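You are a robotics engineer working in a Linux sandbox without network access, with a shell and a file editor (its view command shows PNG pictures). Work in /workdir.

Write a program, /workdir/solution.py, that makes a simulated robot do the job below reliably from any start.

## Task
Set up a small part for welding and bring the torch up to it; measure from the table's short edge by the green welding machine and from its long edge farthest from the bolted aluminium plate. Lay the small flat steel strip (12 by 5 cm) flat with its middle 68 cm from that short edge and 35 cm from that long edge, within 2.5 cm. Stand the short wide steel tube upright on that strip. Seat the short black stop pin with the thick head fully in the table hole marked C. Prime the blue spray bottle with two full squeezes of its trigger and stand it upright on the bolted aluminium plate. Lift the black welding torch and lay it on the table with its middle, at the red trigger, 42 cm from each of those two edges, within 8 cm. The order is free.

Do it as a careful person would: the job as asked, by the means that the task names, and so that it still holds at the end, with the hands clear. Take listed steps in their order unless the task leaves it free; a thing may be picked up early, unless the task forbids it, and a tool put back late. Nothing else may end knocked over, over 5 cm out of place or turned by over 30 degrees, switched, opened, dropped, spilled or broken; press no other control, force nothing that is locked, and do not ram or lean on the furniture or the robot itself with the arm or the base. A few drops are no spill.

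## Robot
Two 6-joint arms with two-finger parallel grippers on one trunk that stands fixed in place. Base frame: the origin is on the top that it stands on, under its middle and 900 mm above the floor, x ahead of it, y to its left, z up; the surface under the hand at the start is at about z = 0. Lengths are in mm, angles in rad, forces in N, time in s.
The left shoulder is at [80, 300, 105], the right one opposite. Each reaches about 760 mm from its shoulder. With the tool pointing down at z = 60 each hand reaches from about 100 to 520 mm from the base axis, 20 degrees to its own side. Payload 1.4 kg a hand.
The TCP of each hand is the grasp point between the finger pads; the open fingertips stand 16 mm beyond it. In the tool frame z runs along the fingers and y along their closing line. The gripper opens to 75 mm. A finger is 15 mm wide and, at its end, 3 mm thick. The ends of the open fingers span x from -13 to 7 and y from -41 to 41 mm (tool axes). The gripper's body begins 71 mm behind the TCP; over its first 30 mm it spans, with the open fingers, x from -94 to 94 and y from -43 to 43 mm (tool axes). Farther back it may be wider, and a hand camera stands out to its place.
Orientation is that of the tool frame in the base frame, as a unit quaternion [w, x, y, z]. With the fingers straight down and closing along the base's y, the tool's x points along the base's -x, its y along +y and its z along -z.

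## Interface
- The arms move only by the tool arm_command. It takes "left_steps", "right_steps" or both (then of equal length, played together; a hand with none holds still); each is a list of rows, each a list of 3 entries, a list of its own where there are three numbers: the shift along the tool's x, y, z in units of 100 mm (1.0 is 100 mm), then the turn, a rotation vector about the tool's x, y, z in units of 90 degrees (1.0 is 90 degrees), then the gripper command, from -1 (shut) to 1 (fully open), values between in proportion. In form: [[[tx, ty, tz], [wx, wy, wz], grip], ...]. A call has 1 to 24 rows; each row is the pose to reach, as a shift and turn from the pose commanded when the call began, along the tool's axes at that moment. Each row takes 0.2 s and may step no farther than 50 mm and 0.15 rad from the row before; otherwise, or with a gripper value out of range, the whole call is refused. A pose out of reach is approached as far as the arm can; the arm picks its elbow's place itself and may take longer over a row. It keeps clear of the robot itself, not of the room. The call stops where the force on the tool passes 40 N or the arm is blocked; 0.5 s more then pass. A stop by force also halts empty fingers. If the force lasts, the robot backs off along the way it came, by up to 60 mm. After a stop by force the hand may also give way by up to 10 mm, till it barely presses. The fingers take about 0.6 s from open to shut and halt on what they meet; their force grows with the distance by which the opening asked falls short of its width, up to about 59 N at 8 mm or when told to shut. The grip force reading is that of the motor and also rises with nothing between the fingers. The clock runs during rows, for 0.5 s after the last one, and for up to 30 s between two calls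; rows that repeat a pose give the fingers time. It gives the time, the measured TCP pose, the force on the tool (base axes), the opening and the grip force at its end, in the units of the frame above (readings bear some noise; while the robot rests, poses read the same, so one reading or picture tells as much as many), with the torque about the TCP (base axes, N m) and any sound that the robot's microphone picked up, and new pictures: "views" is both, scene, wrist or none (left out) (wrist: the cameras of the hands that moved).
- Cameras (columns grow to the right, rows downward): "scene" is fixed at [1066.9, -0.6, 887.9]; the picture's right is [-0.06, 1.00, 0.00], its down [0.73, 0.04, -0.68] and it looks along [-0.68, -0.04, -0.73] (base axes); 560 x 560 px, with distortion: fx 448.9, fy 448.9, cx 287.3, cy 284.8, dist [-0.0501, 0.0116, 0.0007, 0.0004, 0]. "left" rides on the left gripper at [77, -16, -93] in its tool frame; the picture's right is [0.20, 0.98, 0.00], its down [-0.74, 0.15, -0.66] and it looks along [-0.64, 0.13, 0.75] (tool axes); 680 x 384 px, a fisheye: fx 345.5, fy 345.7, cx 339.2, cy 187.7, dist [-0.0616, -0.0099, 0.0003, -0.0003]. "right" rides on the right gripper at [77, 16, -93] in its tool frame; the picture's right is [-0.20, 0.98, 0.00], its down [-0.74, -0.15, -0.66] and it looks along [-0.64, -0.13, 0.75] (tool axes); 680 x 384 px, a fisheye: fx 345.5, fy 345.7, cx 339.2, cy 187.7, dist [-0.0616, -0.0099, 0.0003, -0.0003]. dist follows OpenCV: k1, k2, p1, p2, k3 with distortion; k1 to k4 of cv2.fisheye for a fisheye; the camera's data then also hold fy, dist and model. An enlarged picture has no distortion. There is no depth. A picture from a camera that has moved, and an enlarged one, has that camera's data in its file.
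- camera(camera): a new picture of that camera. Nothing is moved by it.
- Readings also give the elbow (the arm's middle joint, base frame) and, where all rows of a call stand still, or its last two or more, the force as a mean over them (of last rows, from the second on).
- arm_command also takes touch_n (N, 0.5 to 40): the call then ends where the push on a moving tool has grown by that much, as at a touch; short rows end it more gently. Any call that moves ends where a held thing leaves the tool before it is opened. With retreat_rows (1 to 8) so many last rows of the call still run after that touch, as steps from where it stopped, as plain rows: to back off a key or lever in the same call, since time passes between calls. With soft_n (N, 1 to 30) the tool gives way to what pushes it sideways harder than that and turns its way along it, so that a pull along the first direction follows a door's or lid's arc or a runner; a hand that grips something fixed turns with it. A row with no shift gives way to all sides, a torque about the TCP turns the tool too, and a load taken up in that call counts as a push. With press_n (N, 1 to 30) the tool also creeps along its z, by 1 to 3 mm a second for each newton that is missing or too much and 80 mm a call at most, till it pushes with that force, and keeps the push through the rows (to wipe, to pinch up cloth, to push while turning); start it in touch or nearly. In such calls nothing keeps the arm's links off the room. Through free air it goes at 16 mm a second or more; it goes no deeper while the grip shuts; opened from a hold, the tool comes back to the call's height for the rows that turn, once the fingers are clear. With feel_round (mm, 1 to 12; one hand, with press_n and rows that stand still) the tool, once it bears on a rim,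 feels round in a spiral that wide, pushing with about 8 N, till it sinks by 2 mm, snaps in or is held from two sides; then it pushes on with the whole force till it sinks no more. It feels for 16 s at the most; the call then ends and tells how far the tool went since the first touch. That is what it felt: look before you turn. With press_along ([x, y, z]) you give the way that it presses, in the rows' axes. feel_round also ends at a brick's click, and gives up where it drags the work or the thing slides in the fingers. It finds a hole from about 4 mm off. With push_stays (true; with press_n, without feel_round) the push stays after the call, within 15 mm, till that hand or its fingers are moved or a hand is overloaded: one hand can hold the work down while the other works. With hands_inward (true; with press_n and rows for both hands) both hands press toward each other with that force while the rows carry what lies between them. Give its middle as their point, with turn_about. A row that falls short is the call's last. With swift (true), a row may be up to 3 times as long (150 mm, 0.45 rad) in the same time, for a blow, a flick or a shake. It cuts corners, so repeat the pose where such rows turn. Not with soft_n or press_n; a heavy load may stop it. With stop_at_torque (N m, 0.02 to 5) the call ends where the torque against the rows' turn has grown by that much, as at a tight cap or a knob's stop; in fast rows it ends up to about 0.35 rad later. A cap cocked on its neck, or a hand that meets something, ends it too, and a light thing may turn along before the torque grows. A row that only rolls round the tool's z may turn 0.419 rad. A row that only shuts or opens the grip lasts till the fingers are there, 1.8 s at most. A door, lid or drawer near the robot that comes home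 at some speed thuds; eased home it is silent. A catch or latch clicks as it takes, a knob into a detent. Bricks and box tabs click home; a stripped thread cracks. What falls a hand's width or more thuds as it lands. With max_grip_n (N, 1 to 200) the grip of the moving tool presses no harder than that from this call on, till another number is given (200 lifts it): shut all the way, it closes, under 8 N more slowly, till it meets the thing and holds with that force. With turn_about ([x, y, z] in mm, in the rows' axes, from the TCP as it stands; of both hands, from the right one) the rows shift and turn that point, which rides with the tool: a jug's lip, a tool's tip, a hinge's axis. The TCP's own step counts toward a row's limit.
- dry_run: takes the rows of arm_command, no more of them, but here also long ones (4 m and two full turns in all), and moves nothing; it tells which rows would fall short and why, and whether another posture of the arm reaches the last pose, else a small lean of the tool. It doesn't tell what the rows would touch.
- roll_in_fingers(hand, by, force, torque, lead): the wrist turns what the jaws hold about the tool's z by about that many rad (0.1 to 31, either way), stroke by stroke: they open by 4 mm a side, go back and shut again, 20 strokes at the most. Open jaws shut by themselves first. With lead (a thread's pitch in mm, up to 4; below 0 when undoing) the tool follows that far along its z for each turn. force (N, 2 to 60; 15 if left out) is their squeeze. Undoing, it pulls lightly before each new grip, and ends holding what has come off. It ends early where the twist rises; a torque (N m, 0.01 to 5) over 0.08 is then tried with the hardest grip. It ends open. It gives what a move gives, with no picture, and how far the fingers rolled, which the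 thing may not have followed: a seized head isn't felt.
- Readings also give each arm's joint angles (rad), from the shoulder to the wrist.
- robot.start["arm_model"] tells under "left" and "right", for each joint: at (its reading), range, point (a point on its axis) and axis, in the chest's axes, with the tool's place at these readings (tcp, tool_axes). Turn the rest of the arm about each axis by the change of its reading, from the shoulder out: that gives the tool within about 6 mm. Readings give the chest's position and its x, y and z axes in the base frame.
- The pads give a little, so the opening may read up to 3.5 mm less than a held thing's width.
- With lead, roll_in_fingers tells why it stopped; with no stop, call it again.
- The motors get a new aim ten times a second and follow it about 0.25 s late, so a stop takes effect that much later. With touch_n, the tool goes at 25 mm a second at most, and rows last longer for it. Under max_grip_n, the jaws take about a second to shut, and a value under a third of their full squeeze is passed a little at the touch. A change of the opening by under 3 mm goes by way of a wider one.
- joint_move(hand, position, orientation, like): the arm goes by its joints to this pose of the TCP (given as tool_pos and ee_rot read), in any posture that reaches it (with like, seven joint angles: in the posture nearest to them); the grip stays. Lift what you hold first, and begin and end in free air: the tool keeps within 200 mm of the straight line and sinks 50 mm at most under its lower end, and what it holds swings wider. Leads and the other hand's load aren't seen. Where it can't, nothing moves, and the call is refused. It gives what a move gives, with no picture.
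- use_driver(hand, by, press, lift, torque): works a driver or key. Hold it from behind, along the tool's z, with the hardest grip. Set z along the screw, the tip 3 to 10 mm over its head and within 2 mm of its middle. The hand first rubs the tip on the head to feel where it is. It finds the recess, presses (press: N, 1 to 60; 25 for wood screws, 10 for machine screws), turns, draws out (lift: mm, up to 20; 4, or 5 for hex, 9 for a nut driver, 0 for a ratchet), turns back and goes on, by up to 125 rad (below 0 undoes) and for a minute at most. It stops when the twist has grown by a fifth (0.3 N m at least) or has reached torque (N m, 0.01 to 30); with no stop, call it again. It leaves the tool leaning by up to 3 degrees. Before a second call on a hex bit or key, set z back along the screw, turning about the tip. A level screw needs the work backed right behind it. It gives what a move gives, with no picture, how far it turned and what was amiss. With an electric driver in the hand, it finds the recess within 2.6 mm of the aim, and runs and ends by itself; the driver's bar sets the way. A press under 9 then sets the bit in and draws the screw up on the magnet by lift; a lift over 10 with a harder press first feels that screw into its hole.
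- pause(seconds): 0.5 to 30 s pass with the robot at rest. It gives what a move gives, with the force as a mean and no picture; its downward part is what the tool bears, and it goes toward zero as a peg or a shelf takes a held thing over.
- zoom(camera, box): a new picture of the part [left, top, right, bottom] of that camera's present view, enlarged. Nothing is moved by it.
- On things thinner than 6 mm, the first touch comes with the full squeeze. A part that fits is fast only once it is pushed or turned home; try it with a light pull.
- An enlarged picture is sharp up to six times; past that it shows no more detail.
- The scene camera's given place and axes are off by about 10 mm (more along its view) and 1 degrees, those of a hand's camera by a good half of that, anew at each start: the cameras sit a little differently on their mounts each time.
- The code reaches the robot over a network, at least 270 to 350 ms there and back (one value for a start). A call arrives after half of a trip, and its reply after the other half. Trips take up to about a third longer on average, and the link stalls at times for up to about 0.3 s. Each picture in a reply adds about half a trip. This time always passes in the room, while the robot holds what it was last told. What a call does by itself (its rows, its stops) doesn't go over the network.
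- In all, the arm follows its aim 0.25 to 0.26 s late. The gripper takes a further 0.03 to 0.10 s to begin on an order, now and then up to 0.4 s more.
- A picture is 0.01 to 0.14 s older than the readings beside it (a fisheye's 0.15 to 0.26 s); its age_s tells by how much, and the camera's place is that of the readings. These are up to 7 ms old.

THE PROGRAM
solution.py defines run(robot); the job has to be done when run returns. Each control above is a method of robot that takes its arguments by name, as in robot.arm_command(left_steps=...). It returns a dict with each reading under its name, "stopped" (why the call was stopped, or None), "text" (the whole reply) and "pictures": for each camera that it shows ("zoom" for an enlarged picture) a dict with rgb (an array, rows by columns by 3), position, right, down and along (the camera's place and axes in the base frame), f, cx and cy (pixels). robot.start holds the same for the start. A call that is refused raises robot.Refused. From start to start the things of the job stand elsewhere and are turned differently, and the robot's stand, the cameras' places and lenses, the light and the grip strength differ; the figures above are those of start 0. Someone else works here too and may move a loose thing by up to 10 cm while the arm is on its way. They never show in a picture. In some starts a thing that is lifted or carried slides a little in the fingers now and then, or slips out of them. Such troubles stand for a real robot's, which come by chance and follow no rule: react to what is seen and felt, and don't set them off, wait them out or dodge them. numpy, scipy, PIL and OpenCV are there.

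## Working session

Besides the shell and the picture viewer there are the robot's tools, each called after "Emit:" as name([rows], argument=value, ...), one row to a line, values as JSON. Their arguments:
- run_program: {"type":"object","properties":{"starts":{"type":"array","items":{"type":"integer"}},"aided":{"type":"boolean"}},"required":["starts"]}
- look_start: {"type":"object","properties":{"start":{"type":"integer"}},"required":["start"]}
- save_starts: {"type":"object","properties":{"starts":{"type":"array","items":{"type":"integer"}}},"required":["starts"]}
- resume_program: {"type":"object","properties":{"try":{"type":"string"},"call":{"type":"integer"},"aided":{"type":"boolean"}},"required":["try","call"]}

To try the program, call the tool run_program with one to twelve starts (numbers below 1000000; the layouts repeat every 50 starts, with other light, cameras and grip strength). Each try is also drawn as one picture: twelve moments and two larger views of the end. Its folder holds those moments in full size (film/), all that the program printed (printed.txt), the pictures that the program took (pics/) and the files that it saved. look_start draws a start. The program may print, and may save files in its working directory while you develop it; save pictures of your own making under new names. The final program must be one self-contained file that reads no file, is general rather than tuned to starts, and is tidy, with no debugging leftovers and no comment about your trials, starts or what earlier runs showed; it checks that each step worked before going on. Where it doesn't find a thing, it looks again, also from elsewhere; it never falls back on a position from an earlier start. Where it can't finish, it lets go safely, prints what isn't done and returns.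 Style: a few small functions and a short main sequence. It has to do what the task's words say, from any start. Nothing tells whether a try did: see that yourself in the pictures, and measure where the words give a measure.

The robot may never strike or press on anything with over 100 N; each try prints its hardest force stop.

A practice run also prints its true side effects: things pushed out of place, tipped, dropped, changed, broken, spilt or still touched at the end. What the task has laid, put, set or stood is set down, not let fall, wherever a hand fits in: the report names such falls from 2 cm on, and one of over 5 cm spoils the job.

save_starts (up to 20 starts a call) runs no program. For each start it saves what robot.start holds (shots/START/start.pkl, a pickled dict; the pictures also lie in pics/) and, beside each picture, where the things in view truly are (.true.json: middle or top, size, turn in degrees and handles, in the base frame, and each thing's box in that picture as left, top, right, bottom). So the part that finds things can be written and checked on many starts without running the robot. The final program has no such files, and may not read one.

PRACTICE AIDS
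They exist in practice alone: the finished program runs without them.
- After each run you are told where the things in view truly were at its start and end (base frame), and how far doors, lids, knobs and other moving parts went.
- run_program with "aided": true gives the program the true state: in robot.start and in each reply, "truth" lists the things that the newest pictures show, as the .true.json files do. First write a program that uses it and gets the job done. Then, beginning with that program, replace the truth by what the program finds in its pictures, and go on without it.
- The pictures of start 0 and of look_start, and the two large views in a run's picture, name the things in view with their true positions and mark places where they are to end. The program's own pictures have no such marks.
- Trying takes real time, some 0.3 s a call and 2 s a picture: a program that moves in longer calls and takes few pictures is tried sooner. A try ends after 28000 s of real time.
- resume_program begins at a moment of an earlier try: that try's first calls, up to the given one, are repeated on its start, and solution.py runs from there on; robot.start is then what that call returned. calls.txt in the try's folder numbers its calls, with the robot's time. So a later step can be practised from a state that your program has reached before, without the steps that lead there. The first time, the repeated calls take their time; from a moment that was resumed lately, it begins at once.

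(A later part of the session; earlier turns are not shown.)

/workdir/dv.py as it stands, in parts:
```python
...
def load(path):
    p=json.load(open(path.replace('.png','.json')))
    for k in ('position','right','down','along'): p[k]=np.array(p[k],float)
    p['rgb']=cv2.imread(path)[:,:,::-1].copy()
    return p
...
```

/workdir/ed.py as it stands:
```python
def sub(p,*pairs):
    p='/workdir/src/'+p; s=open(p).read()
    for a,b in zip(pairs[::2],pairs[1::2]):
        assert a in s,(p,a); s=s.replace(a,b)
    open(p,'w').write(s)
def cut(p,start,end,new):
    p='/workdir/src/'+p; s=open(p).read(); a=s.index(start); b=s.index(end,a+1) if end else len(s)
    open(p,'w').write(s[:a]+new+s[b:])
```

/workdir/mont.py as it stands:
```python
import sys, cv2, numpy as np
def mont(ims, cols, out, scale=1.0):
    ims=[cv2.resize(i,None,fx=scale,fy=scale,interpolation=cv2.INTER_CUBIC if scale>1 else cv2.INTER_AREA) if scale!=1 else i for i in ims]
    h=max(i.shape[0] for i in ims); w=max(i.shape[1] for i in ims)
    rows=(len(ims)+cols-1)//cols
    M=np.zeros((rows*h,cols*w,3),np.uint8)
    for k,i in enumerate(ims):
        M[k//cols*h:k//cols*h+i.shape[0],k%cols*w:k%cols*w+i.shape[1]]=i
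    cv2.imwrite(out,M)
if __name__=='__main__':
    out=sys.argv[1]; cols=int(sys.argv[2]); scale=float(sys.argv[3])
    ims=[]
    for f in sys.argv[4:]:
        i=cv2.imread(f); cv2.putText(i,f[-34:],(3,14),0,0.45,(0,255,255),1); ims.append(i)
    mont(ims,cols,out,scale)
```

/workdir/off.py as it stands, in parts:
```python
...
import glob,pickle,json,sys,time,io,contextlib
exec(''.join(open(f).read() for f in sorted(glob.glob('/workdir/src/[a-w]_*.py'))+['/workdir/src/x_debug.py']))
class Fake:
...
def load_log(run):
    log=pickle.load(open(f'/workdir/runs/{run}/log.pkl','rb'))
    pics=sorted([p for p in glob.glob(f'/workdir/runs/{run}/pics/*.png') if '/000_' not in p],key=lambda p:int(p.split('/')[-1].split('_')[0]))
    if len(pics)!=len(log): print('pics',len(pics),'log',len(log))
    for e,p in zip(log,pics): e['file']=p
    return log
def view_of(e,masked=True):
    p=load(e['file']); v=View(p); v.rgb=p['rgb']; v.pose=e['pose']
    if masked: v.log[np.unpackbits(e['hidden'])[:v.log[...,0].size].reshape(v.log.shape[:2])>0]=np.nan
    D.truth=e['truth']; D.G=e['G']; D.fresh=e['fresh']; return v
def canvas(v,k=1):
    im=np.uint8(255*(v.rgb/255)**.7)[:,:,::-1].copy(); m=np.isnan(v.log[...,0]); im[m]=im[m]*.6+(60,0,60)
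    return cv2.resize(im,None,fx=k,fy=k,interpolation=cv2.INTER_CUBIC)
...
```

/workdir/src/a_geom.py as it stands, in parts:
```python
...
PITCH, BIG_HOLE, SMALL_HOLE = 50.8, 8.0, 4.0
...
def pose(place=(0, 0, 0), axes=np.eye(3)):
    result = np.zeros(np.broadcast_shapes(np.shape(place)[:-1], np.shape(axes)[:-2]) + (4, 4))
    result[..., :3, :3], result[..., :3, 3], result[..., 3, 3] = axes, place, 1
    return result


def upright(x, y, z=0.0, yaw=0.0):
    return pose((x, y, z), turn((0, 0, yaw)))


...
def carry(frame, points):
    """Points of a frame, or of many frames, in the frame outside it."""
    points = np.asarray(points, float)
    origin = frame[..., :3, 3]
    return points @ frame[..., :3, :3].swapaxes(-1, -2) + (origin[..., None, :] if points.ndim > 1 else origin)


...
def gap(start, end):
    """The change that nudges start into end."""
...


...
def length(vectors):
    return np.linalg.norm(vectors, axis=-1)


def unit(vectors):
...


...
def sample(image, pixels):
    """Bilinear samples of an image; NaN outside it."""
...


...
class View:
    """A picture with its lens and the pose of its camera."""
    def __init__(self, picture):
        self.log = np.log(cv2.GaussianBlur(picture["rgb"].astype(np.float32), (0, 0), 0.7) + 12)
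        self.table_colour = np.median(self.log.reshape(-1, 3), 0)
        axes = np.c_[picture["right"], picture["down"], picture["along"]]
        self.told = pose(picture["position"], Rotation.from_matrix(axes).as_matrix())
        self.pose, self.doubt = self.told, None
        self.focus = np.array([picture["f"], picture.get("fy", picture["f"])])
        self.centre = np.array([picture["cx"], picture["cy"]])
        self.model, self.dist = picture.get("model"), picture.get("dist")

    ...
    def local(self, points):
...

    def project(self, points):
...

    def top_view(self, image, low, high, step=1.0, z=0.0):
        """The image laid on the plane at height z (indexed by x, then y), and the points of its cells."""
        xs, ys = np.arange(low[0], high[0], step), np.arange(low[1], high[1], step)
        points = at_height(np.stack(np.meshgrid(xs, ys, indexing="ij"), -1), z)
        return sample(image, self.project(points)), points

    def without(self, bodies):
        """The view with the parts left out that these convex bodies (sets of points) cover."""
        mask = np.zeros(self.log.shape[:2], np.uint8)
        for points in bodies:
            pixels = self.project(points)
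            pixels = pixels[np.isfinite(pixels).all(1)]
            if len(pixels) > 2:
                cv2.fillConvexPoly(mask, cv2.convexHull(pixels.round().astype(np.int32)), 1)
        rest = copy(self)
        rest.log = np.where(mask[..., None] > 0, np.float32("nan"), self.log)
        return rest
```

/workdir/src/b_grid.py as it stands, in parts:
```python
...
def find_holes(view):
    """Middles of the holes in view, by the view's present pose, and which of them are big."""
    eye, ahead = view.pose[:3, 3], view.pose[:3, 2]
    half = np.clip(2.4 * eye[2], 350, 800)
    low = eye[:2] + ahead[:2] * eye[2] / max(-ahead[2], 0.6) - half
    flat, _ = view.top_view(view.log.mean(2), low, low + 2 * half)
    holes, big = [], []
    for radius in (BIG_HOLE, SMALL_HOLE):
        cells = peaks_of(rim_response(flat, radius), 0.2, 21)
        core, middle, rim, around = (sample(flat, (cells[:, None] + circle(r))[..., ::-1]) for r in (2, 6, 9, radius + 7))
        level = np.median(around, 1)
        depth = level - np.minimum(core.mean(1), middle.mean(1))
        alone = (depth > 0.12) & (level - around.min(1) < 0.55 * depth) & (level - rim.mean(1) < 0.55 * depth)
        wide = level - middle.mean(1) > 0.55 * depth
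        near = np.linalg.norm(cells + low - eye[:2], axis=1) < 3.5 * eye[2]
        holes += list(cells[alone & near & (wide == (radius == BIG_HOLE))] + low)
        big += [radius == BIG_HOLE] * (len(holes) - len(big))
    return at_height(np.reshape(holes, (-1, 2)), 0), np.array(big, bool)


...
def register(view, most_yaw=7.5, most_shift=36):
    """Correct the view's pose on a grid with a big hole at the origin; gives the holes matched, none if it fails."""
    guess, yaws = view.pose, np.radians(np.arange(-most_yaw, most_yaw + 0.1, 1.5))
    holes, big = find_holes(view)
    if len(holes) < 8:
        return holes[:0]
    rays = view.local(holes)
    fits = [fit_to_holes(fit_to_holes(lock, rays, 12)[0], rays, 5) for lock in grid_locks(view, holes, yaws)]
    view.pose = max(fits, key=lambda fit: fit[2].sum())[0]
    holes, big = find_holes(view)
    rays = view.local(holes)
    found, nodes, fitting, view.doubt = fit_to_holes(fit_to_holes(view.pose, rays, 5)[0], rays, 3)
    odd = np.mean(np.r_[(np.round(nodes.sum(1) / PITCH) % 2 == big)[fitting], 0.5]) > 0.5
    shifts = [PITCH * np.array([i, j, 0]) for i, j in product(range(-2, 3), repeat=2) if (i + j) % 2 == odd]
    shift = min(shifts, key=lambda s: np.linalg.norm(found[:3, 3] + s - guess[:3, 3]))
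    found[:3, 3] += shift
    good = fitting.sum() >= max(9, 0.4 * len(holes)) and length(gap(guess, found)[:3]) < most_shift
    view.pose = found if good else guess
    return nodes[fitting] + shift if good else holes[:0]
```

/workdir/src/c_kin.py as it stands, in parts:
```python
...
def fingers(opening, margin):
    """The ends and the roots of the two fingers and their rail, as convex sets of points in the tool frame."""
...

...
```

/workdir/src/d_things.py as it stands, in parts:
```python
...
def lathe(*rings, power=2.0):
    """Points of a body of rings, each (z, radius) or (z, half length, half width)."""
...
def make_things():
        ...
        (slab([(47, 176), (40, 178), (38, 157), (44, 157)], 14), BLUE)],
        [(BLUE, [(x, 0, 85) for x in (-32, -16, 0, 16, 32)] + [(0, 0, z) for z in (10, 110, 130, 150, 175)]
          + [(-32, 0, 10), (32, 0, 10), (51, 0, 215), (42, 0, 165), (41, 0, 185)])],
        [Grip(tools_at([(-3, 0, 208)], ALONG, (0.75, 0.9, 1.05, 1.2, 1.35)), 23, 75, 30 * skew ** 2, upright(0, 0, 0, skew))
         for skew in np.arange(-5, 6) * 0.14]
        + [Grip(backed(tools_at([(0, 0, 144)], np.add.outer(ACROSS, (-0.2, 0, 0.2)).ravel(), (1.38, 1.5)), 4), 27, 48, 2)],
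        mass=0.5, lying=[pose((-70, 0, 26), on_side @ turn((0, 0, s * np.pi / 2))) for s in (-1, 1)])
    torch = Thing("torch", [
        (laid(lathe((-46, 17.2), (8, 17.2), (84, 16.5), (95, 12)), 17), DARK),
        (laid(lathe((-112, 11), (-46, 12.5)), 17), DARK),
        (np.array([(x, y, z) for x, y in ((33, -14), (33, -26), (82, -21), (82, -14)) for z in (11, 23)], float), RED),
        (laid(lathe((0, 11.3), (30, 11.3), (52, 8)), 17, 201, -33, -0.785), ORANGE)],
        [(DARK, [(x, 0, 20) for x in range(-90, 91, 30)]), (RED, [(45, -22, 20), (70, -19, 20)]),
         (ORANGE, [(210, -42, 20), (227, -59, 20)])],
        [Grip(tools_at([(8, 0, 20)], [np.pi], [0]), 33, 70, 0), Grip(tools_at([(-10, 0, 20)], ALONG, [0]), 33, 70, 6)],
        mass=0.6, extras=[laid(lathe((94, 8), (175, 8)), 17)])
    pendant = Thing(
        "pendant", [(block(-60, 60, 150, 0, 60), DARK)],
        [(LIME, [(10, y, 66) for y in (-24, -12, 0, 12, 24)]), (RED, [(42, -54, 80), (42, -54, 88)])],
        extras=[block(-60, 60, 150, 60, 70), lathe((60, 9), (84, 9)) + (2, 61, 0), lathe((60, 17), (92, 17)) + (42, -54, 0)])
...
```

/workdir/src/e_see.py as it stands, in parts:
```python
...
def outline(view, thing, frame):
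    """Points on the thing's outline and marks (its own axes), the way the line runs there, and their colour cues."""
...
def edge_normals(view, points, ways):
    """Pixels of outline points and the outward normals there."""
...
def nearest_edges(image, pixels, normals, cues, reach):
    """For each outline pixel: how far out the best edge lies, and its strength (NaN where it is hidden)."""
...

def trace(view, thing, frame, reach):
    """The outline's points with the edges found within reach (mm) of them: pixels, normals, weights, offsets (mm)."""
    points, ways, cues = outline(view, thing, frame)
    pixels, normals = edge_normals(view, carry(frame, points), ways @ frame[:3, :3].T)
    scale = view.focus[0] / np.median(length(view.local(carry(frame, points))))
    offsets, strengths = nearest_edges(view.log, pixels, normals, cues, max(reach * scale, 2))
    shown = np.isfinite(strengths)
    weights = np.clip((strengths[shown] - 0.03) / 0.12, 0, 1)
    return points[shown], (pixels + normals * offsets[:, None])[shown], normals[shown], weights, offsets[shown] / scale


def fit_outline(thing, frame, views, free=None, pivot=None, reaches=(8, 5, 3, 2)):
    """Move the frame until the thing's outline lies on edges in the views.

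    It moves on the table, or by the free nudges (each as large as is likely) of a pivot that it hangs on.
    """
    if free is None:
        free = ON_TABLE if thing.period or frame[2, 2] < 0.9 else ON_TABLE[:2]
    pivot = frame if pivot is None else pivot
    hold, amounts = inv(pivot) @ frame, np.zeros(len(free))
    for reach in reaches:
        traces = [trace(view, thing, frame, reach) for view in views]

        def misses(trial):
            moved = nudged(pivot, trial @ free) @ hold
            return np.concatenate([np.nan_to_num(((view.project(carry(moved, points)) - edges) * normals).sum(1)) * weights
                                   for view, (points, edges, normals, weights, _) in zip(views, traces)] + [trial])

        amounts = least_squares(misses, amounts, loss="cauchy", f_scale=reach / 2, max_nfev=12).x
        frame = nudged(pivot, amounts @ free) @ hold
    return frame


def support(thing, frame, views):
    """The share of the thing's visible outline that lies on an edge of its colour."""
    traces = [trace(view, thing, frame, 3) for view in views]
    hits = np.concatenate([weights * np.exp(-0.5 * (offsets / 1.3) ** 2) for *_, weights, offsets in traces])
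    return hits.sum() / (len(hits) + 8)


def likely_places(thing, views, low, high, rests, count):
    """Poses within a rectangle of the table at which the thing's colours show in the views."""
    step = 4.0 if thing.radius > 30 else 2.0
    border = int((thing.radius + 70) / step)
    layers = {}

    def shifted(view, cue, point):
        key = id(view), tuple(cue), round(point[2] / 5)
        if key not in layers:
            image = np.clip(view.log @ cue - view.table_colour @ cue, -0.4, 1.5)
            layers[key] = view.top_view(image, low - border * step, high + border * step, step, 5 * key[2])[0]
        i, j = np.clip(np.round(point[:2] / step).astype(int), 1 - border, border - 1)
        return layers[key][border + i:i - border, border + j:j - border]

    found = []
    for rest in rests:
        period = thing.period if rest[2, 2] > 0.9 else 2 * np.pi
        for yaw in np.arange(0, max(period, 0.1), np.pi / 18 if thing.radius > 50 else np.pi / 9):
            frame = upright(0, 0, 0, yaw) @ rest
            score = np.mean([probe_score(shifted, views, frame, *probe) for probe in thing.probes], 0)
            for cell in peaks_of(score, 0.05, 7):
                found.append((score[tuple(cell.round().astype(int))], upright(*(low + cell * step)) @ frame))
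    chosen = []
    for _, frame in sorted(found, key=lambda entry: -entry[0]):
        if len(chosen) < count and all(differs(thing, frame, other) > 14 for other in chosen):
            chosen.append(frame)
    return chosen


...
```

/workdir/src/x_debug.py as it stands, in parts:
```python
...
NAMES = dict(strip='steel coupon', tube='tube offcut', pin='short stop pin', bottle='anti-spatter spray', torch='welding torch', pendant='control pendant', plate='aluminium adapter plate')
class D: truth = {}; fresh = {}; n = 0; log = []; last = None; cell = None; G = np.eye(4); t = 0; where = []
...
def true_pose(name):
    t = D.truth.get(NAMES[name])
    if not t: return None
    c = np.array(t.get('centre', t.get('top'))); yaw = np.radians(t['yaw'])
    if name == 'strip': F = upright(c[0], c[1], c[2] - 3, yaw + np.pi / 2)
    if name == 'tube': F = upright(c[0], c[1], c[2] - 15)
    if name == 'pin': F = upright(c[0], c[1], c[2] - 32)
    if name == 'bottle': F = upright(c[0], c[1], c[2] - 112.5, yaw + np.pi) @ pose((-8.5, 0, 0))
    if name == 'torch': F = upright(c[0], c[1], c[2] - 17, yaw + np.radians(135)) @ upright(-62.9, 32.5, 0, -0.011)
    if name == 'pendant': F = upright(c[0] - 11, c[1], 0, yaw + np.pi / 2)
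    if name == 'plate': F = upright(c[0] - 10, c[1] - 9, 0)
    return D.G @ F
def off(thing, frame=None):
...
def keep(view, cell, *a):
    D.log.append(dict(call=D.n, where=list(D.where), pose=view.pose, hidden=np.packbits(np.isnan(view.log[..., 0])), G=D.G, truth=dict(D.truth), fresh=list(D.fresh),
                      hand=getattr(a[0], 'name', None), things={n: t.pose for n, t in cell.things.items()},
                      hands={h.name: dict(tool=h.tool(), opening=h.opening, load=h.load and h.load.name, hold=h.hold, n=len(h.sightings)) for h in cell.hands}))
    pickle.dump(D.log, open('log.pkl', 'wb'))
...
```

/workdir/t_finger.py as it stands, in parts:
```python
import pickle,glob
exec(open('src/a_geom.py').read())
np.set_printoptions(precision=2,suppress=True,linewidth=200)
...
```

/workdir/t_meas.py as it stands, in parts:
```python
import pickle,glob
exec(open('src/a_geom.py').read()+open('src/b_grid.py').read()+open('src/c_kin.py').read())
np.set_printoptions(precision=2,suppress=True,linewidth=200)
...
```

```bash
cd /workdir; cat > t_c.py <<'E'
from off import *
for d in (0,-.5):
  out=[]
  for r in sorted(glob.glob('runs/016_*'))[:5]:
    p=load(r+'/pics/000_scene.png'); p['cx']+=d; p['cy']+=d; s=View(p); n=register(s,most_shift=60)
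    for e in load_log(r[5:])[-3:]:
        p=load(e['file']); p['cx']+=d; p['cy']+=d; v=View(p); v.pose=s.pose; h,b=find_holes(v); o=(h-np.round(h/PITCH)*PITCH)[:,:2]; out.append(np.median(o[length(o)<4],0))
  np.set_printoptions(precision=2); print(d,np.mean(out,0),np.std(out,0))
T=make_things(); th=T['torch']; rows=[]
for r in sorted(glob.glob('runs/016_*'))[:6]:
    log=load_log(r[5:]); V=[view_of(e) for e in log]; F=fit_outline(th,true_pose('torch'),V[1:-1])
    for k,v in enumerate(V):
        p,e,n,w,o=trace(v,th,F,3); rows+=[(k>=len(V)-3,*pp,ww,oo) for pp,ww,oo in zip(p,w,o)]
R=np.array(rows)
for sc in (0,1):
  for lo,hi in ((-120,-108),(-108,-48),(-48,8),(8,84),(84,100),(180,210),(210,232),(232,260)):
    for sd in (-1,1):
        ax=np.where(R[:,1]>150,R[:,2]+33+(R[:,1]-201),R[:,2])
        m=(R[:,0]==sc)&(R[:,1]>lo)&(R[:,1]<=hi)&(ax*sd>0)
        if m.sum()>5: print(sc,lo,hi,sd,m.sum(),'w %.2f'%R[m,4].mean(),np.percentile(R[m,5],[25,50,75]))
E
python3 t_c.py
```

```text
0 [0.71 0.44] [0.18 0.46]
-0.5 [0.04 0.16] [0.18 0.64]
0 -120 -108 -1 215 w 0.70 [-2.47 -0.55  1.52]
0 -120 -108 1 78 w 0.89 [-3.   -2.11  1.94]
0 -108 -48 -1 322 w 1.00 [-0.17  0.89  1.74]
0 -108 -48 1 310 w 1.00 [0.14 1.2  2.13]
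0 -48 8 -1 261 w 0.91 [-0.75  0.04  0.66]
0 -48 8 1 251 w 0.99 [-0.61  0.53  1.46]
0 8 84 -1 864 w 0.96 [-0.82 -0.03  0.95]
0 8 84 1 454 w 1.00 [0.69 1.5  2.25]
0 84 100 -1 178 w 0.86 [0.18 0.73 1.86]
0 84 100 1 174 w 0.57 [-1.75  0.86  2.3 ]
0 180 210 -1 689 w 0.95 [-0.75  0.45  2.4 ]
0 180 210 1 329 w 0.92 [-0.17  1.86  3.  ]
0 210 232 -1 515 w 1.00 [-1.35 -0.44  0.21]
0 210 232 1 547 w 0.99 [-1.54 -0.51  1.34]
0 232 260 -1 232 w 0.85 [-1.41 -0.29  0.64]
0 232 260 1 417 w 0.82 [-2.71 -0.23  1.41]
1 -120 -108 -1 55 w 0.61 [-2.6  -1.26 -0.05]
1 -120 -108 1 43 w 0.60 [-1.76 -0.78  1.78]
1 -108 -48 -1 151 w 0.99 [0.67 1.18 2.02]
1 -108 -48 1 149 w 0.77 [-0.94 -0.08  0.57]
1 -48 8 -1 130 w 0.96 [-0.14  1.85  2.34]
1 -48 8 1 146 w 0.63 [-0.19  0.39  1.  ]
1 8 84 -1 331 w 1.00 [0.25 0.74 1.74]
1 8 84 1 219 w 0.97 [-0.09  0.6   1.77]
1 84 100 -1 53 w 0.99 [-0.11  0.87  1.36]
1 84 100 1 90 w 0.88 [0.36 1.36 2.57]
1 180 210 -1 235 w 0.56 [-0.44  0.02  0.79]
1 180 210 1 130 w 0.34 [-0.62  0.05  1.89]
1 210 232 -1 172 w 1.00 [-0.19  0.02  0.3 ]
1 210 232 1 218 w 0.95 [-0.9  -0.59 -0.36]
1 232 260 -1 61 w 1.00 [-0.    0.35  0.85]
1 232 260 1 186 w 1.00 [0.01 0.31 0.52]
```

```bash
cd /workdir; python3 - <<'E'
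from ed import *
sub('a_geom.py','np.array([picture["cx"], picture["cy"]])','np.array([picture["cx"], picture["cy"]]) - 0.5',
'''        self.pose, self.doubt = self.told, None
''','''        self.pose, self.doubt = self.told, None
        self.cover = np.full(self.log.shape[:2], 1e4, np.float32)
''',
'''        return sample(image, self.project(points)), points
''','''        pixels = self.project(points)
        return np.where(self.shows(pixels, points), sample(image, pixels), np.float32("nan"))

    def shows(self, pixels, points):
        """Whether nothing known is in front of these points at these pixels."""
        return sample(self.cover, pixels) > length(points - self.pose[:3, 3])
''','(indexed by x, then y), and the points of its cells."""','(indexed by x, then y)."""')
cut('a_geom.py','    def without',None,'''    def without(self, bodies):
        """The view with what lies behind these convex bodies (sets of points) left out."""
        rest = copy(self)
        rest.cover = self.cover.copy()
        for points in bodies:
            pixels = self.project(points)
            pixels = pixels[np.isfinite(pixels).all(1)]
            if len(pixels) > 2:
                hull = cv2.convexHull(pixels.round().astype(np.int32))
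                covered = cv2.fillConvexPoly(np.zeros(self.cover.shape, np.uint8), hull, 1) > 0
                rest.cover[covered] = np.minimum(rest.cover[covered], length(self.local(points)).min())
        return rest
''')
sub('b_grid.py','flat, _ = view.top_view','flat = view.top_view',
'''    found, nodes, fitting, view.doubt = fit_to_holes''','''    found, nodes, fitting, doubt = fit_to_holes''',
'''    view.pose = found if good else guess
''','''    view.pose, view.doubt = (found, doubt) if good else (guess, None)
''')
sub('e_see.py','step, 5 * key[2])[0]','step, 5 * key[2])')
cut('e_see.py','def trace','def fit_outline','''def trace(view, thing, frame, reach):
    """The outline's points with the edges found within reach (mm) of them: pixels, normals, weights, and how they fit."""
    points, ways, cues = outline(view, thing, frame)
    placed = carry(frame, points)
    pixels, normals = edge_normals(view, placed, ways @ frame[:3, :3].T)
    scale = view.focus[0] / length(view.local(carry(frame, thing.middle)))
    span = max(reach * scale, 2)
    offsets, strengths = nearest_edges(view.log, pixels, normals, cues, span)
    shown = np.isfinite(strengths) & view.shows(pixels + span * normals, placed) & view.shows(pixels - span * normals, placed)
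    weights = np.clip((strengths - 0.03) / 0.12, 0, 1)
    fits = weights * np.exp(-0.5 * offsets ** 2 / (0.5 + (1.15 * scale) ** 2))
    return [column[shown] for column in (points, pixels + normals * offsets[:, None], normals, weights, fits)]


''')
cut('e_see.py','    traces = [trace(view, thing, frame, 3)','def likely_places','''    fits = np.concatenate([trace(view, thing, frame, 3)[-1] for view in views])
    return fits.sum() / (len(fits) + 8)


''')
sub('d_things.py','lathe((-46, 17.2), (8, 17.2), (84, 16.5), (95, 12))','lathe((-46, 17.8), (8, 17.8), (84, 17.2), (95, 13))','lathe((-112, 11), (-46, 12.5))','lathe((-111, 12), (-46, 13.3))',
 'lathe((0, 11.3), (30, 11.3), (52, 8))','lathe((-1, 11), (30, 11), (52, 8))')
sub('x_debug.py',"hidden=np.packbits(np.isnan(view.log[..., 0]))","cover=cv2.imencode('.png', view.cover.astype(np.uint16))[1], reg=view.doubt is not None",'upright(-62.9, 32.5, 0, -0.011)','upright(-64.4, 31.6, 0, -0.014)')
sub('../off.py',"    if masked: v.log[np.unpackbits(e['hidden'])[:v.log[...,0].size].reshape(v.log.shape[:2])>0]=np.nan",
"""    if 'hidden' in e: v.centre=v.centre+.5
    if masked and 'hidden' in e: v.cover[np.unpackbits(e['hidden'])[:v.cover.size].reshape(v.cover.shape)>0]=0
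    elif masked: v.cover=cv2.imdecode(e['cover'],-1).astype(np.float32)""","m=np.isnan(v.log[...,0])","m=v.cover<9000")
E
cat > t_d.py <<'E'
from off import *
th=make_things()['bottle']; free=np.diag([12,12,12,0,0,.05])[[0,1,2,5]]
for run in ('014_start1','014_start5','014_start13','014_start17'):
    for e in load_log(run):
        v=view_of(e); F=true_pose('bottle')
        if e['hand'] and 'locate' in e['where'] and NAMES['bottle'] in e['fresh'] and length(v.local(carry(F,(0,0,180))))<260 and e['truth'][NAMES['bottle']]['tilt']<2:
            h=e['hands'][e['hand']]; v.cover[:]=1e4; v=v.without([carry(h['tool'],f) for f in fingers(h['opening'],1.5)])
            f=fit_outline(th,F,[v],free,F@pose((0,0,180)),(14,8,5,3,2)); d=(carry(f,(0,0,180))-carry(F,(0,0,180)))
            print(run[9:],e['call'],e['hand'],h['n'],'lean %.2f dist %.0f'%(np.arccos(-h['tool'][2,2]),length(v.local(carry(F,(0,0,180))))),'cam axes',d@v.pose[:3,:3],'yaw %.1f'%np.degrees(gap(F,f)[5]),'s %.2f'%support(th,f,[v]),len(trace(v,th,f,3)[0]))
E
python3 t_d.py
```

```text
1 18 right 3 lean 1.20 dist 174 cam axes [-4.4 -4.6 -0.7] yaw -0.5 s 0.41 88
1 21 right 3 lean 1.20 dist 142 cam axes [-3.2 -1.8  0. ] yaw -0.9 s 0.50 95
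1 25 right 3 lean 1.20 dist 177 cam axes [-4.5 -0.4 -8.6] yaw -2.8 s 0.38 87
1 29 right 3 lean 1.20 dist 143 cam axes [-5.1 -5.8  4.3] yaw -0.4 s 0.51 94
1 32 right 3 lean 1.20 dist 109 cam axes [-3.1 -2.2  0.9] yaw -0.3 s 0.74 106
1 49 right 3 lean 1.22 dist 164 cam axes [-9.  -5.6 -3.3] yaw -4.8 s 0.25 65
1 53 right 3 lean 1.44 dist 183 cam axes [-0.4 -2.3  3.5] yaw -0.8 s 0.76 188
1 56 right 3 lean 1.45 dist 156 cam axes [-0.1 -2.1  3. ] yaw -0.6 s 0.79 178
1 59 right 3 lean 1.45 dist 129 cam axes [-0.8 -2.6 -3.8] yaw -14.4 s 0.72 92
1 63 right 3 lean 1.45 dist 179 cam axes [-1.4 -2.2  5.1] yaw -0.3 s 0.71 188
1 67 right 3 lean 1.45 dist 179 cam axes [-2.3 -1.5  0.9] yaw -1.9 s 0.76 179
1 71 right 3 lean 1.45 dist 157 cam axes [-1.2 -1.4  3.7] yaw -0.8 s 0.80 180
1 74 right 3 lean 1.45 dist 129 cam axes [-1.3 -2.6 -4.3] yaw -14.2 s 0.74 92
5 16 left 3 lean 1.34 dist 169 cam axes [1.9 7.5 5.7] yaw 0.2 s 0.77 121
5 20 left 3 lean 1.35 dist 141 cam axes [  0.3  11.1 -10.9] yaw 3.8 s 0.56 115
5 26 left 3 lean 1.35 dist 106 cam axes [ 3.2  8.  -1.1] yaw 5.3 s 0.57 117
5 30 left 3 lean 1.35 dist 170 cam axes [3.4 9.5 2.7] yaw 0.2 s 0.70 113
5 34 left 3 lean 1.35 dist 168 cam axes [1.7 8.7 5.7] yaw 0.2 s 0.76 120
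5 37 left 3 lean 1.35 dist 141 cam axes [2.2 6.5 6.7] yaw -0.1 s 0.69 117
5 39 left 3 lean 1.35 dist 107 cam axes [ 2.7  7.2 -0.4] yaw 4.6 s 0.58 117
5 54 left 3 lean 1.41 dist 161 cam axes [4.1 6.1 2.4] yaw 0.9 s 0.65 63
5 57 right 3 lean 1.46 dist 201 cam axes [-1.3 -2.9  6. ] yaw -18.8 s 0.56 197
5 60 right 3 lean 1.47 dist 178 cam axes [ 0.9 -2.4  4.3] yaw -18.8 s 0.57 181
5 64 right 3 lean 1.46 dist 202 cam axes [ 0.1 -3.9 10.8] yaw -2.4 s 0.66 190
5 68 right 3 lean 1.46 dist 201 cam axes [-1.  -2.4  5.2] yaw -18.4 s 0.58 194
13 16 right 3 lean 1.06 dist 174 cam axes [-0.6 -3.9  7.7] yaw -2.1 s 0.72 82
13 21 right 3 lean 1.05 dist 145 cam axes [-11.    0.3  31.1] yaw -11.3 s 0.48 115
13 24 right 3 lean 1.05 dist 111 cam axes [-0.2 -0.7  1.2] yaw -1.0 s 0.72 90
13 40 right 3 lean 1.14 dist 167 cam axes [ -2.9 -13.   25.2] yaw 0.0 s 0.71 49
13 45 left 3 lean 1.44 dist 210 cam axes [3.7 2.1 1.4] yaw 0.9 s 0.75 203
13 49 left 3 lean 1.54 dist 204 cam axes [ 6.9  3.8 -1.2] yaw 0.6 s 0.78 192
13 55 left 3 lean 1.55 dist 180 cam axes [5.6 3.2 1.4] yaw 0.7 s 0.75 173
13 59 left 3 lean 1.55 dist 154 cam axes [ 5.9  1.1 -2.9] yaw -0.7 s 0.73 124
13 63 left 3 lean 1.55 dist 201 cam axes [6.3 4.  0.1] yaw 0.8 s 0.76 199
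13 67 left 3 lean 1.55 dist 182 cam axes [5.7 3.4 2.1] yaw 1.0 s 0.75 173
13 70 left 3 lean 1.54 dist 154 cam axes [ 6.   1.3 -3.4] yaw -0.7 s 0.71 126
17 14 right 4 lean 1.05 dist 169 cam axes [ 1.  -1.3  4.5] yaw -1.3 s 0.77 77
17 17 right 5 lean 1.05 dist 134 cam axes [-2.3  1.2  3.5] yaw -4.3 s 0.50 78
17 19 right 6 lean 1.05 dist 104 cam axes [0.5 0.5 2.6] yaw -0.9 s 0.70 106
17 37 right 7 lean 1.06 dist 158 cam axes [-0.4 -6.1 17.7] yaw 0.5 s 0.70 60
17 41 left 3 lean 1.45 dist 204 cam axes [ 2.2  0.4 -0. ] yaw -0.3 s 0.67 207
17 43 left 3 lean 1.45 dist 177 cam axes [1.8 0.6 1.6] yaw 1.2 s 0.67 177
17 46 left 3 lean 1.46 dist 150 cam axes [ 2.8 -0.9 -4. ] yaw -0.3 s 0.70 106
17 151 left 21 lean 0.01 dist 154 cam axes [-0.  0. -0.] yaw 0.0 s 0.00 0
17 155 left 22 lean 0.00 dist 160 cam axes [-0.  0. -0.] yaw 0.0 s 0.00 0
17 159 left 23 lean 0.00 dist 154 cam axes [-0.  0. -0.] yaw 0.0 s 0.00 0
17 163 left 24 lean 0.00 dist 162 cam axes [-0.  0. -0.] yaw 0.0 s 0.00 0
17 165 left 25 lean 0.00 dist 172 cam axes [-0.  0. -0.] yaw 0.0 s 0.00 0
17 169 left 26 lean 0.00 dist 154 cam axes [-0.  0. -0.] yaw 0.0 s 0.00 0
17 173 left 27 lean 0.00 dist 161 cam axes [-0.  0. -0.] yaw 0.0 s 0.00 0
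17 177 left 28 lean 0.01 dist 155 cam axes [-0.  0. -0.] yaw 0.0 s 0.00 0
17 183 left 29 lean 0.01 dist 159 cam axes [-0.  0. -0.] yaw 0.0 s 0.00 0
```

```bash
cd /workdir
cat > t_e.py <<'E'
from off import *
import os
S=[]
for r in [f'shots/{k}' for k in range(30)]+sorted(glob.glob('runs/016_*')):
    k=int(r.split('start')[-1].split('/')[-1])%50
    dy=[t for t in json.load(open(f'shots/{k}/pics/000_scene.true.json'))['things'] if t['name']=='welding table'][0]['top'][1]+10
    p=load(r+'/pics/000_scene.png'); s=View(p); s.rgb=p['rgb']; n=register(s,most_shift=60)
    shift, ahead = gap(s.told, s.pose)[:3], s.pose[:3, 2]; O = shift - ahead * shift[2] / ahead[2]
    C=np.array([331.8,-187.4+dy,0]); G=min([PITCH*np.array([i,j,0]) for i in range(-20,20) for j in range(-20,20) if (i+j)%2==0],key=lambda q:length(q-C-O))-C
    ij=np.round(((n-G)[:,:2]-(-74.6,574.6+dy))/PITCH*(1,-1)).astype(int)
    S.append((r,s,n,G,dy,O))
    print(r[-8:],len(n),ij.min(0),ij.max(0),[int((ij[:,0]==a).sum()) for a in (0,1,16,17)],[int((ij[:,1]==a).sum()) for a in (0,1,22,23)],s.pose[:3,3].round())
pickle.dump([(r,s.pose,n,G,dy,O) for r,s,n,G,dy,O in S],open('scenes.pkl','wb'))
E
python3 t_e.py
```

```text
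shots/0 279 [0 0] [17 23] [15, 14, 19, 18] [13, 12, 12, 17] [1054.  -22.  896.]
shots/1 289 [-11   0] [17 25] [19, 17, 18, 18] [13, 16, 11, 10] [1405.   16. 1031.]
shots/2 289 [0 0] [17 23] [16, 18, 19, 20] [14, 13, 8, 4] [1162.   95.  768.]
shots/3 252 [0 0] [17 23] [13, 12, 15, 13] [5, 3, 8, 4] [1399. -519.  923.]
shots/4 246 [0 0] [17 23] [24, 19, 20, 16] [12, 9, 14, 14] [  248. -1206.   974.]
shots/5 287 [0 0] [17 23] [21, 20, 17, 14] [19, 19, 10, 6] [942. 200. 947.]
shots/6 268 [0 0] [17 23] [20, 17, 14, 12] [16, 16, 10, 11] [869. 296. 965.]
shots/7 321 [0 0] [17 24] [17, 17, 26, 22] [19, 21, 14, 14] [1284.  410. 1063.]
shots/8 251 [0 0] [17 23] [16, 14, 13, 12] [14, 14, 8, 11] [847. 406. 919.]
shots/9 283 [0 0] [17 23] [25, 20, 22, 17] [15, 17, 13, 13] [ -67.  721. 1291.]
shots/10 270 [0 0] [17 23] [14, 12, 14, 14] [12, 11, 8, 8] [1218.  104.  734.]
shots/11 285 [0 0] [17 23] [17, 16, 15, 14] [18, 15, 12, 13] [1031.  533. 1209.]
shots/12 303 [0 0] [18 23] [16, 13, 21, 20] [18, 19, 11, 17] [1232.  257. 1234.]
shots/13 275 [0 0] [17 23] [27, 25, 26, 20] [15, 16, 12, 14] [218. 593. 985.]
shots/14 326 [0 0] [17 23] [20, 22, 21, 18] [19, 18, 13, 11] [1371.  408.  993.]
shots/15 292 [0 0] [17 23] [18, 18, 19, 17] [9, 7, 18, 18] [1087.  -13.  844.]
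shots/16 313 [-1  0] [17 24] [28, 25, 20, 19] [18, 20, 11, 12] [-402. 1067. 1417.]
shots/17 272 [0 0] [17 23] [18, 18, 14, 11] [16, 16, 7, 12] [899. 361. 920.]
shots/18 260 [0 0] [17 23] [15, 12, 15, 14] [16, 16, 14, 16] [ 885.  153. 1014.]
shots/19 262 [-2  0] [17 23] [17, 14, 14, 11] [14, 15, 7, 11] [856. 407. 929.]
shots/20 270 [0 0] [17 23] [14, 13, 14, 10] [13, 15, 12, 15] [1022.  577.  731.]
shots/21 284 [0 0] [17 23] [15, 15, 15, 13] [15, 14, 13, 15] [1102.  681. 1087.]
shots/22 264 [0 0] [17 23] [21, 18, 19, 15] [13, 15, 12, 16] [-111.  685. 1294.]
shots/23 232 [0 0] [17 23] [15, 10, 13, 10] [8, 10, 5, 9] [ 802.  576. 1303.]
shots/24 260 [0 0] [17 23] [16, 12, 18, 19] [15, 17, 6, 6] [1034.  105.  936.]
shots/25 247 [0 0] [17 23] [12, 17, 16, 16] [8, 3, 9, 7] [1170.  -93.  761.]
shots/26 283 [0 0] [17 23] [19, 17, 17, 15] [17, 17, 10, 12] [982. 262. 915.]
shots/27 269 [0 0] [17 23] [15, 21, 14, 11] [14, 15, 10, 11] [818. 383. 957.]
shots/28 248 [0 2] [17 23] [17, 17, 14, 15] [0, 0, 14, 12] [1155. -264. 1253.]
shots/29 278 [0 0] [17 23] [18, 20, 14, 13] [14, 15, 15, 13] [ 823.  305. 1032.]
_start52 229 [0 0] [17 23] [19, 20, 7, 2] [15, 16, 8, 4] [1091.  252.  779.]
_start53 229 [0 1] [17 23] [16, 18, 10, 3] [0, 3, 15, 14] [1131. -248.  834.]
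_start54 249 [0 0] [17 23] [23, 20, 18, 16] [14, 12, 14, 14] [  215. -1132.  1040.]
_start58 229 [0 0] [17 23] [19, 19, 10, 5] [18, 16, 0, 3] [1099.  258.  753.]
_start60 303 [0 0] [17 23] [17, 13, 22, 22] [20, 20, 8, 11] [1211.  195. 1245.]
_start64 276 [0 0] [17 23] [23, 21, 15, 10] [13, 17, 11, 7] [1144.  245.  694.]
_start66 253 [0 0] [17 23] [12, 19, 15, 14] [10, 12, 2, 2] [1163.  143.  724.]
_start68 261 [0 0] [17 23] [15, 15, 14, 13] [15, 17, 14, 19] [ 858.  224. 1014.]
_start71 310 [0 0] [18 23] [21, 22, 19, 16] [18, 18, 13, 13] [1110.  257.  793.]
_start73 294 [0 0] [17 23] [15, 14, 21, 18] [19, 19, 12, 13] [1190.  214.  701.]
_start75 196 [0 0] [17 23] [14, 13, 7, 3] [3, 4, 4, 6] [1100. -322.  804.]
_start79 329 [0 0] [17 25] [20, 19, 25, 21] [21, 21, 9, 9] [1302.  129. 1132.]
```

```bash
cd /workdir
python3 - <<'E'
from off import *
ims=[]
for r in ('016_start71','016_start68'):
  log=load_log(r); V=[view_of(e) for e in log]; dy=log[0]['truth']['welding table']['top'][1]+10
  for c in ((179.4,269.8),(179.4,-35),(331.8,-187.4),(484.2,-339.8)):
    c=carry(D.G,(c[0],c[1]+dy,0)); best=[]
    for v in V:
        f=v.top_view(v.rgb.astype(np.float32),c[:2]-(50,25),c[:2]+(20,25),.25)
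        if np.isfinite(f).mean()>.9: best.append((v.focus[0]/length(v.local(c))*abs(unit(v.pose[:3,3]-c)[2]),f))
    if best:
        im=np.uint8(np.nan_to_num(max(best,key=lambda b:b[0])[1]))[::-1,::-1,::-1].copy(); im[::40,::4]=(0,0,255); im[::4,20::40]=(0,0,255); ims.append(im)
mont(ims,8,'viz/a.png',1)
E
```

```text
Traceback (most recent call last):
  File "<stdin>", line 8, in <module>
  File "<string>", line 151, in top_view
ValueError: operands could not be broadcast together with shapes (280,200) (280,200,3) () 
```

View /workdir/viz/a.png

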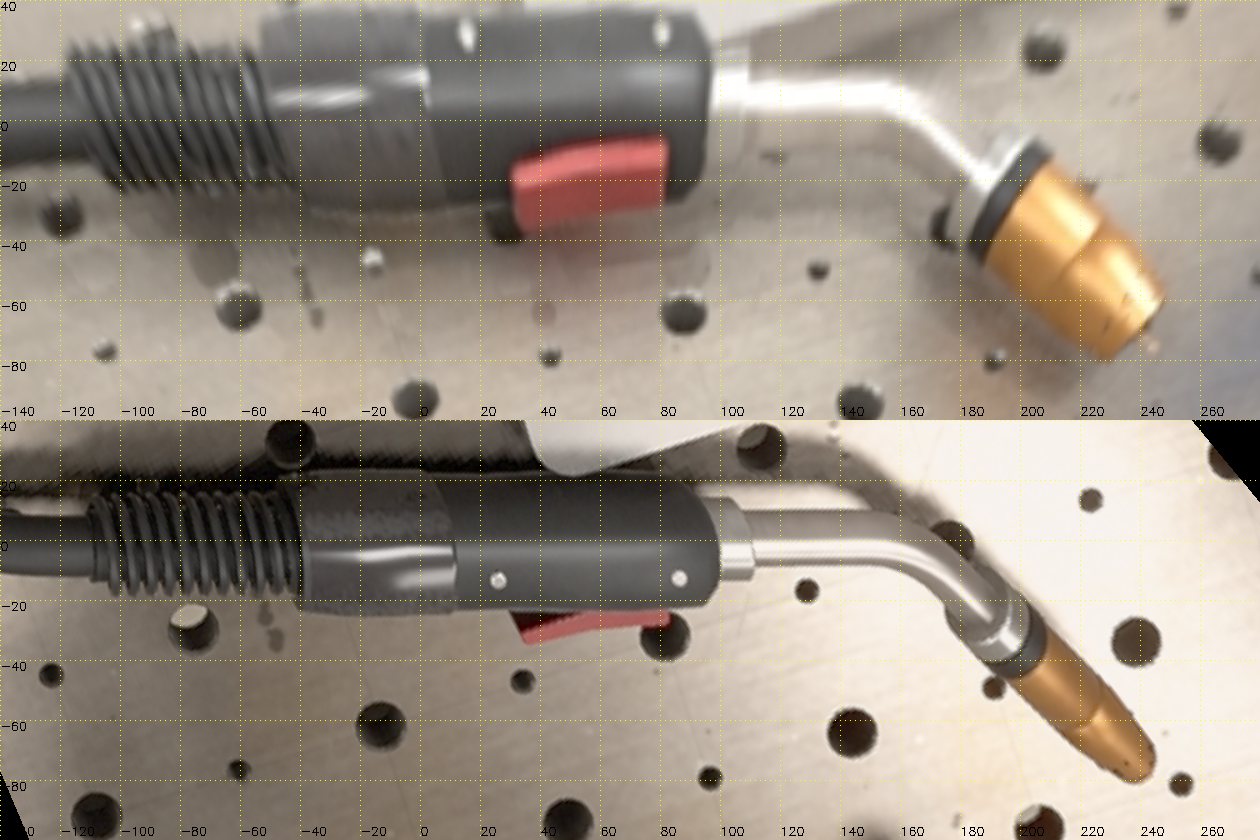

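```bash
cd /workdir; python3 - <<'E'
from off import *
ims=[]
for r in ('016_start71','016_start68'):
  log=load_log(r); V=[view_of(e) for e in log]; dy=log[0]['truth']['welding table']['top'][1]+10
  for c in ((179.4,269.8),(179.4,-35),(331.8,-187.4),(484.2,-339.8)):
    c=carry(D.G,(c[0],c[1]+dy,0)); best=[]
    for v in V:
        f=v.top_view(v.rgb.astype(np.float32).mean(2),c[:2]-(50,25),c[:2]+(20,25),.25)
        if np.isfinite(f).mean()>.9: best.append((v.focus[0]/length(v.local(c))*abs(unit(v.pose[:3,3]-c)[2]),f))
    if best:
        im=np.dstack([np.uint8(np.nan_to_num(max(best,key=lambda b:b[0])[1]))[::-1,::-1]]*3); im[::40,::4]=(0,0,255); im[::4,20::40]=(0,0,255); ims.append(im)
mont(ims,8,'viz/a.png',1)
E
```

```text
(no output)
```

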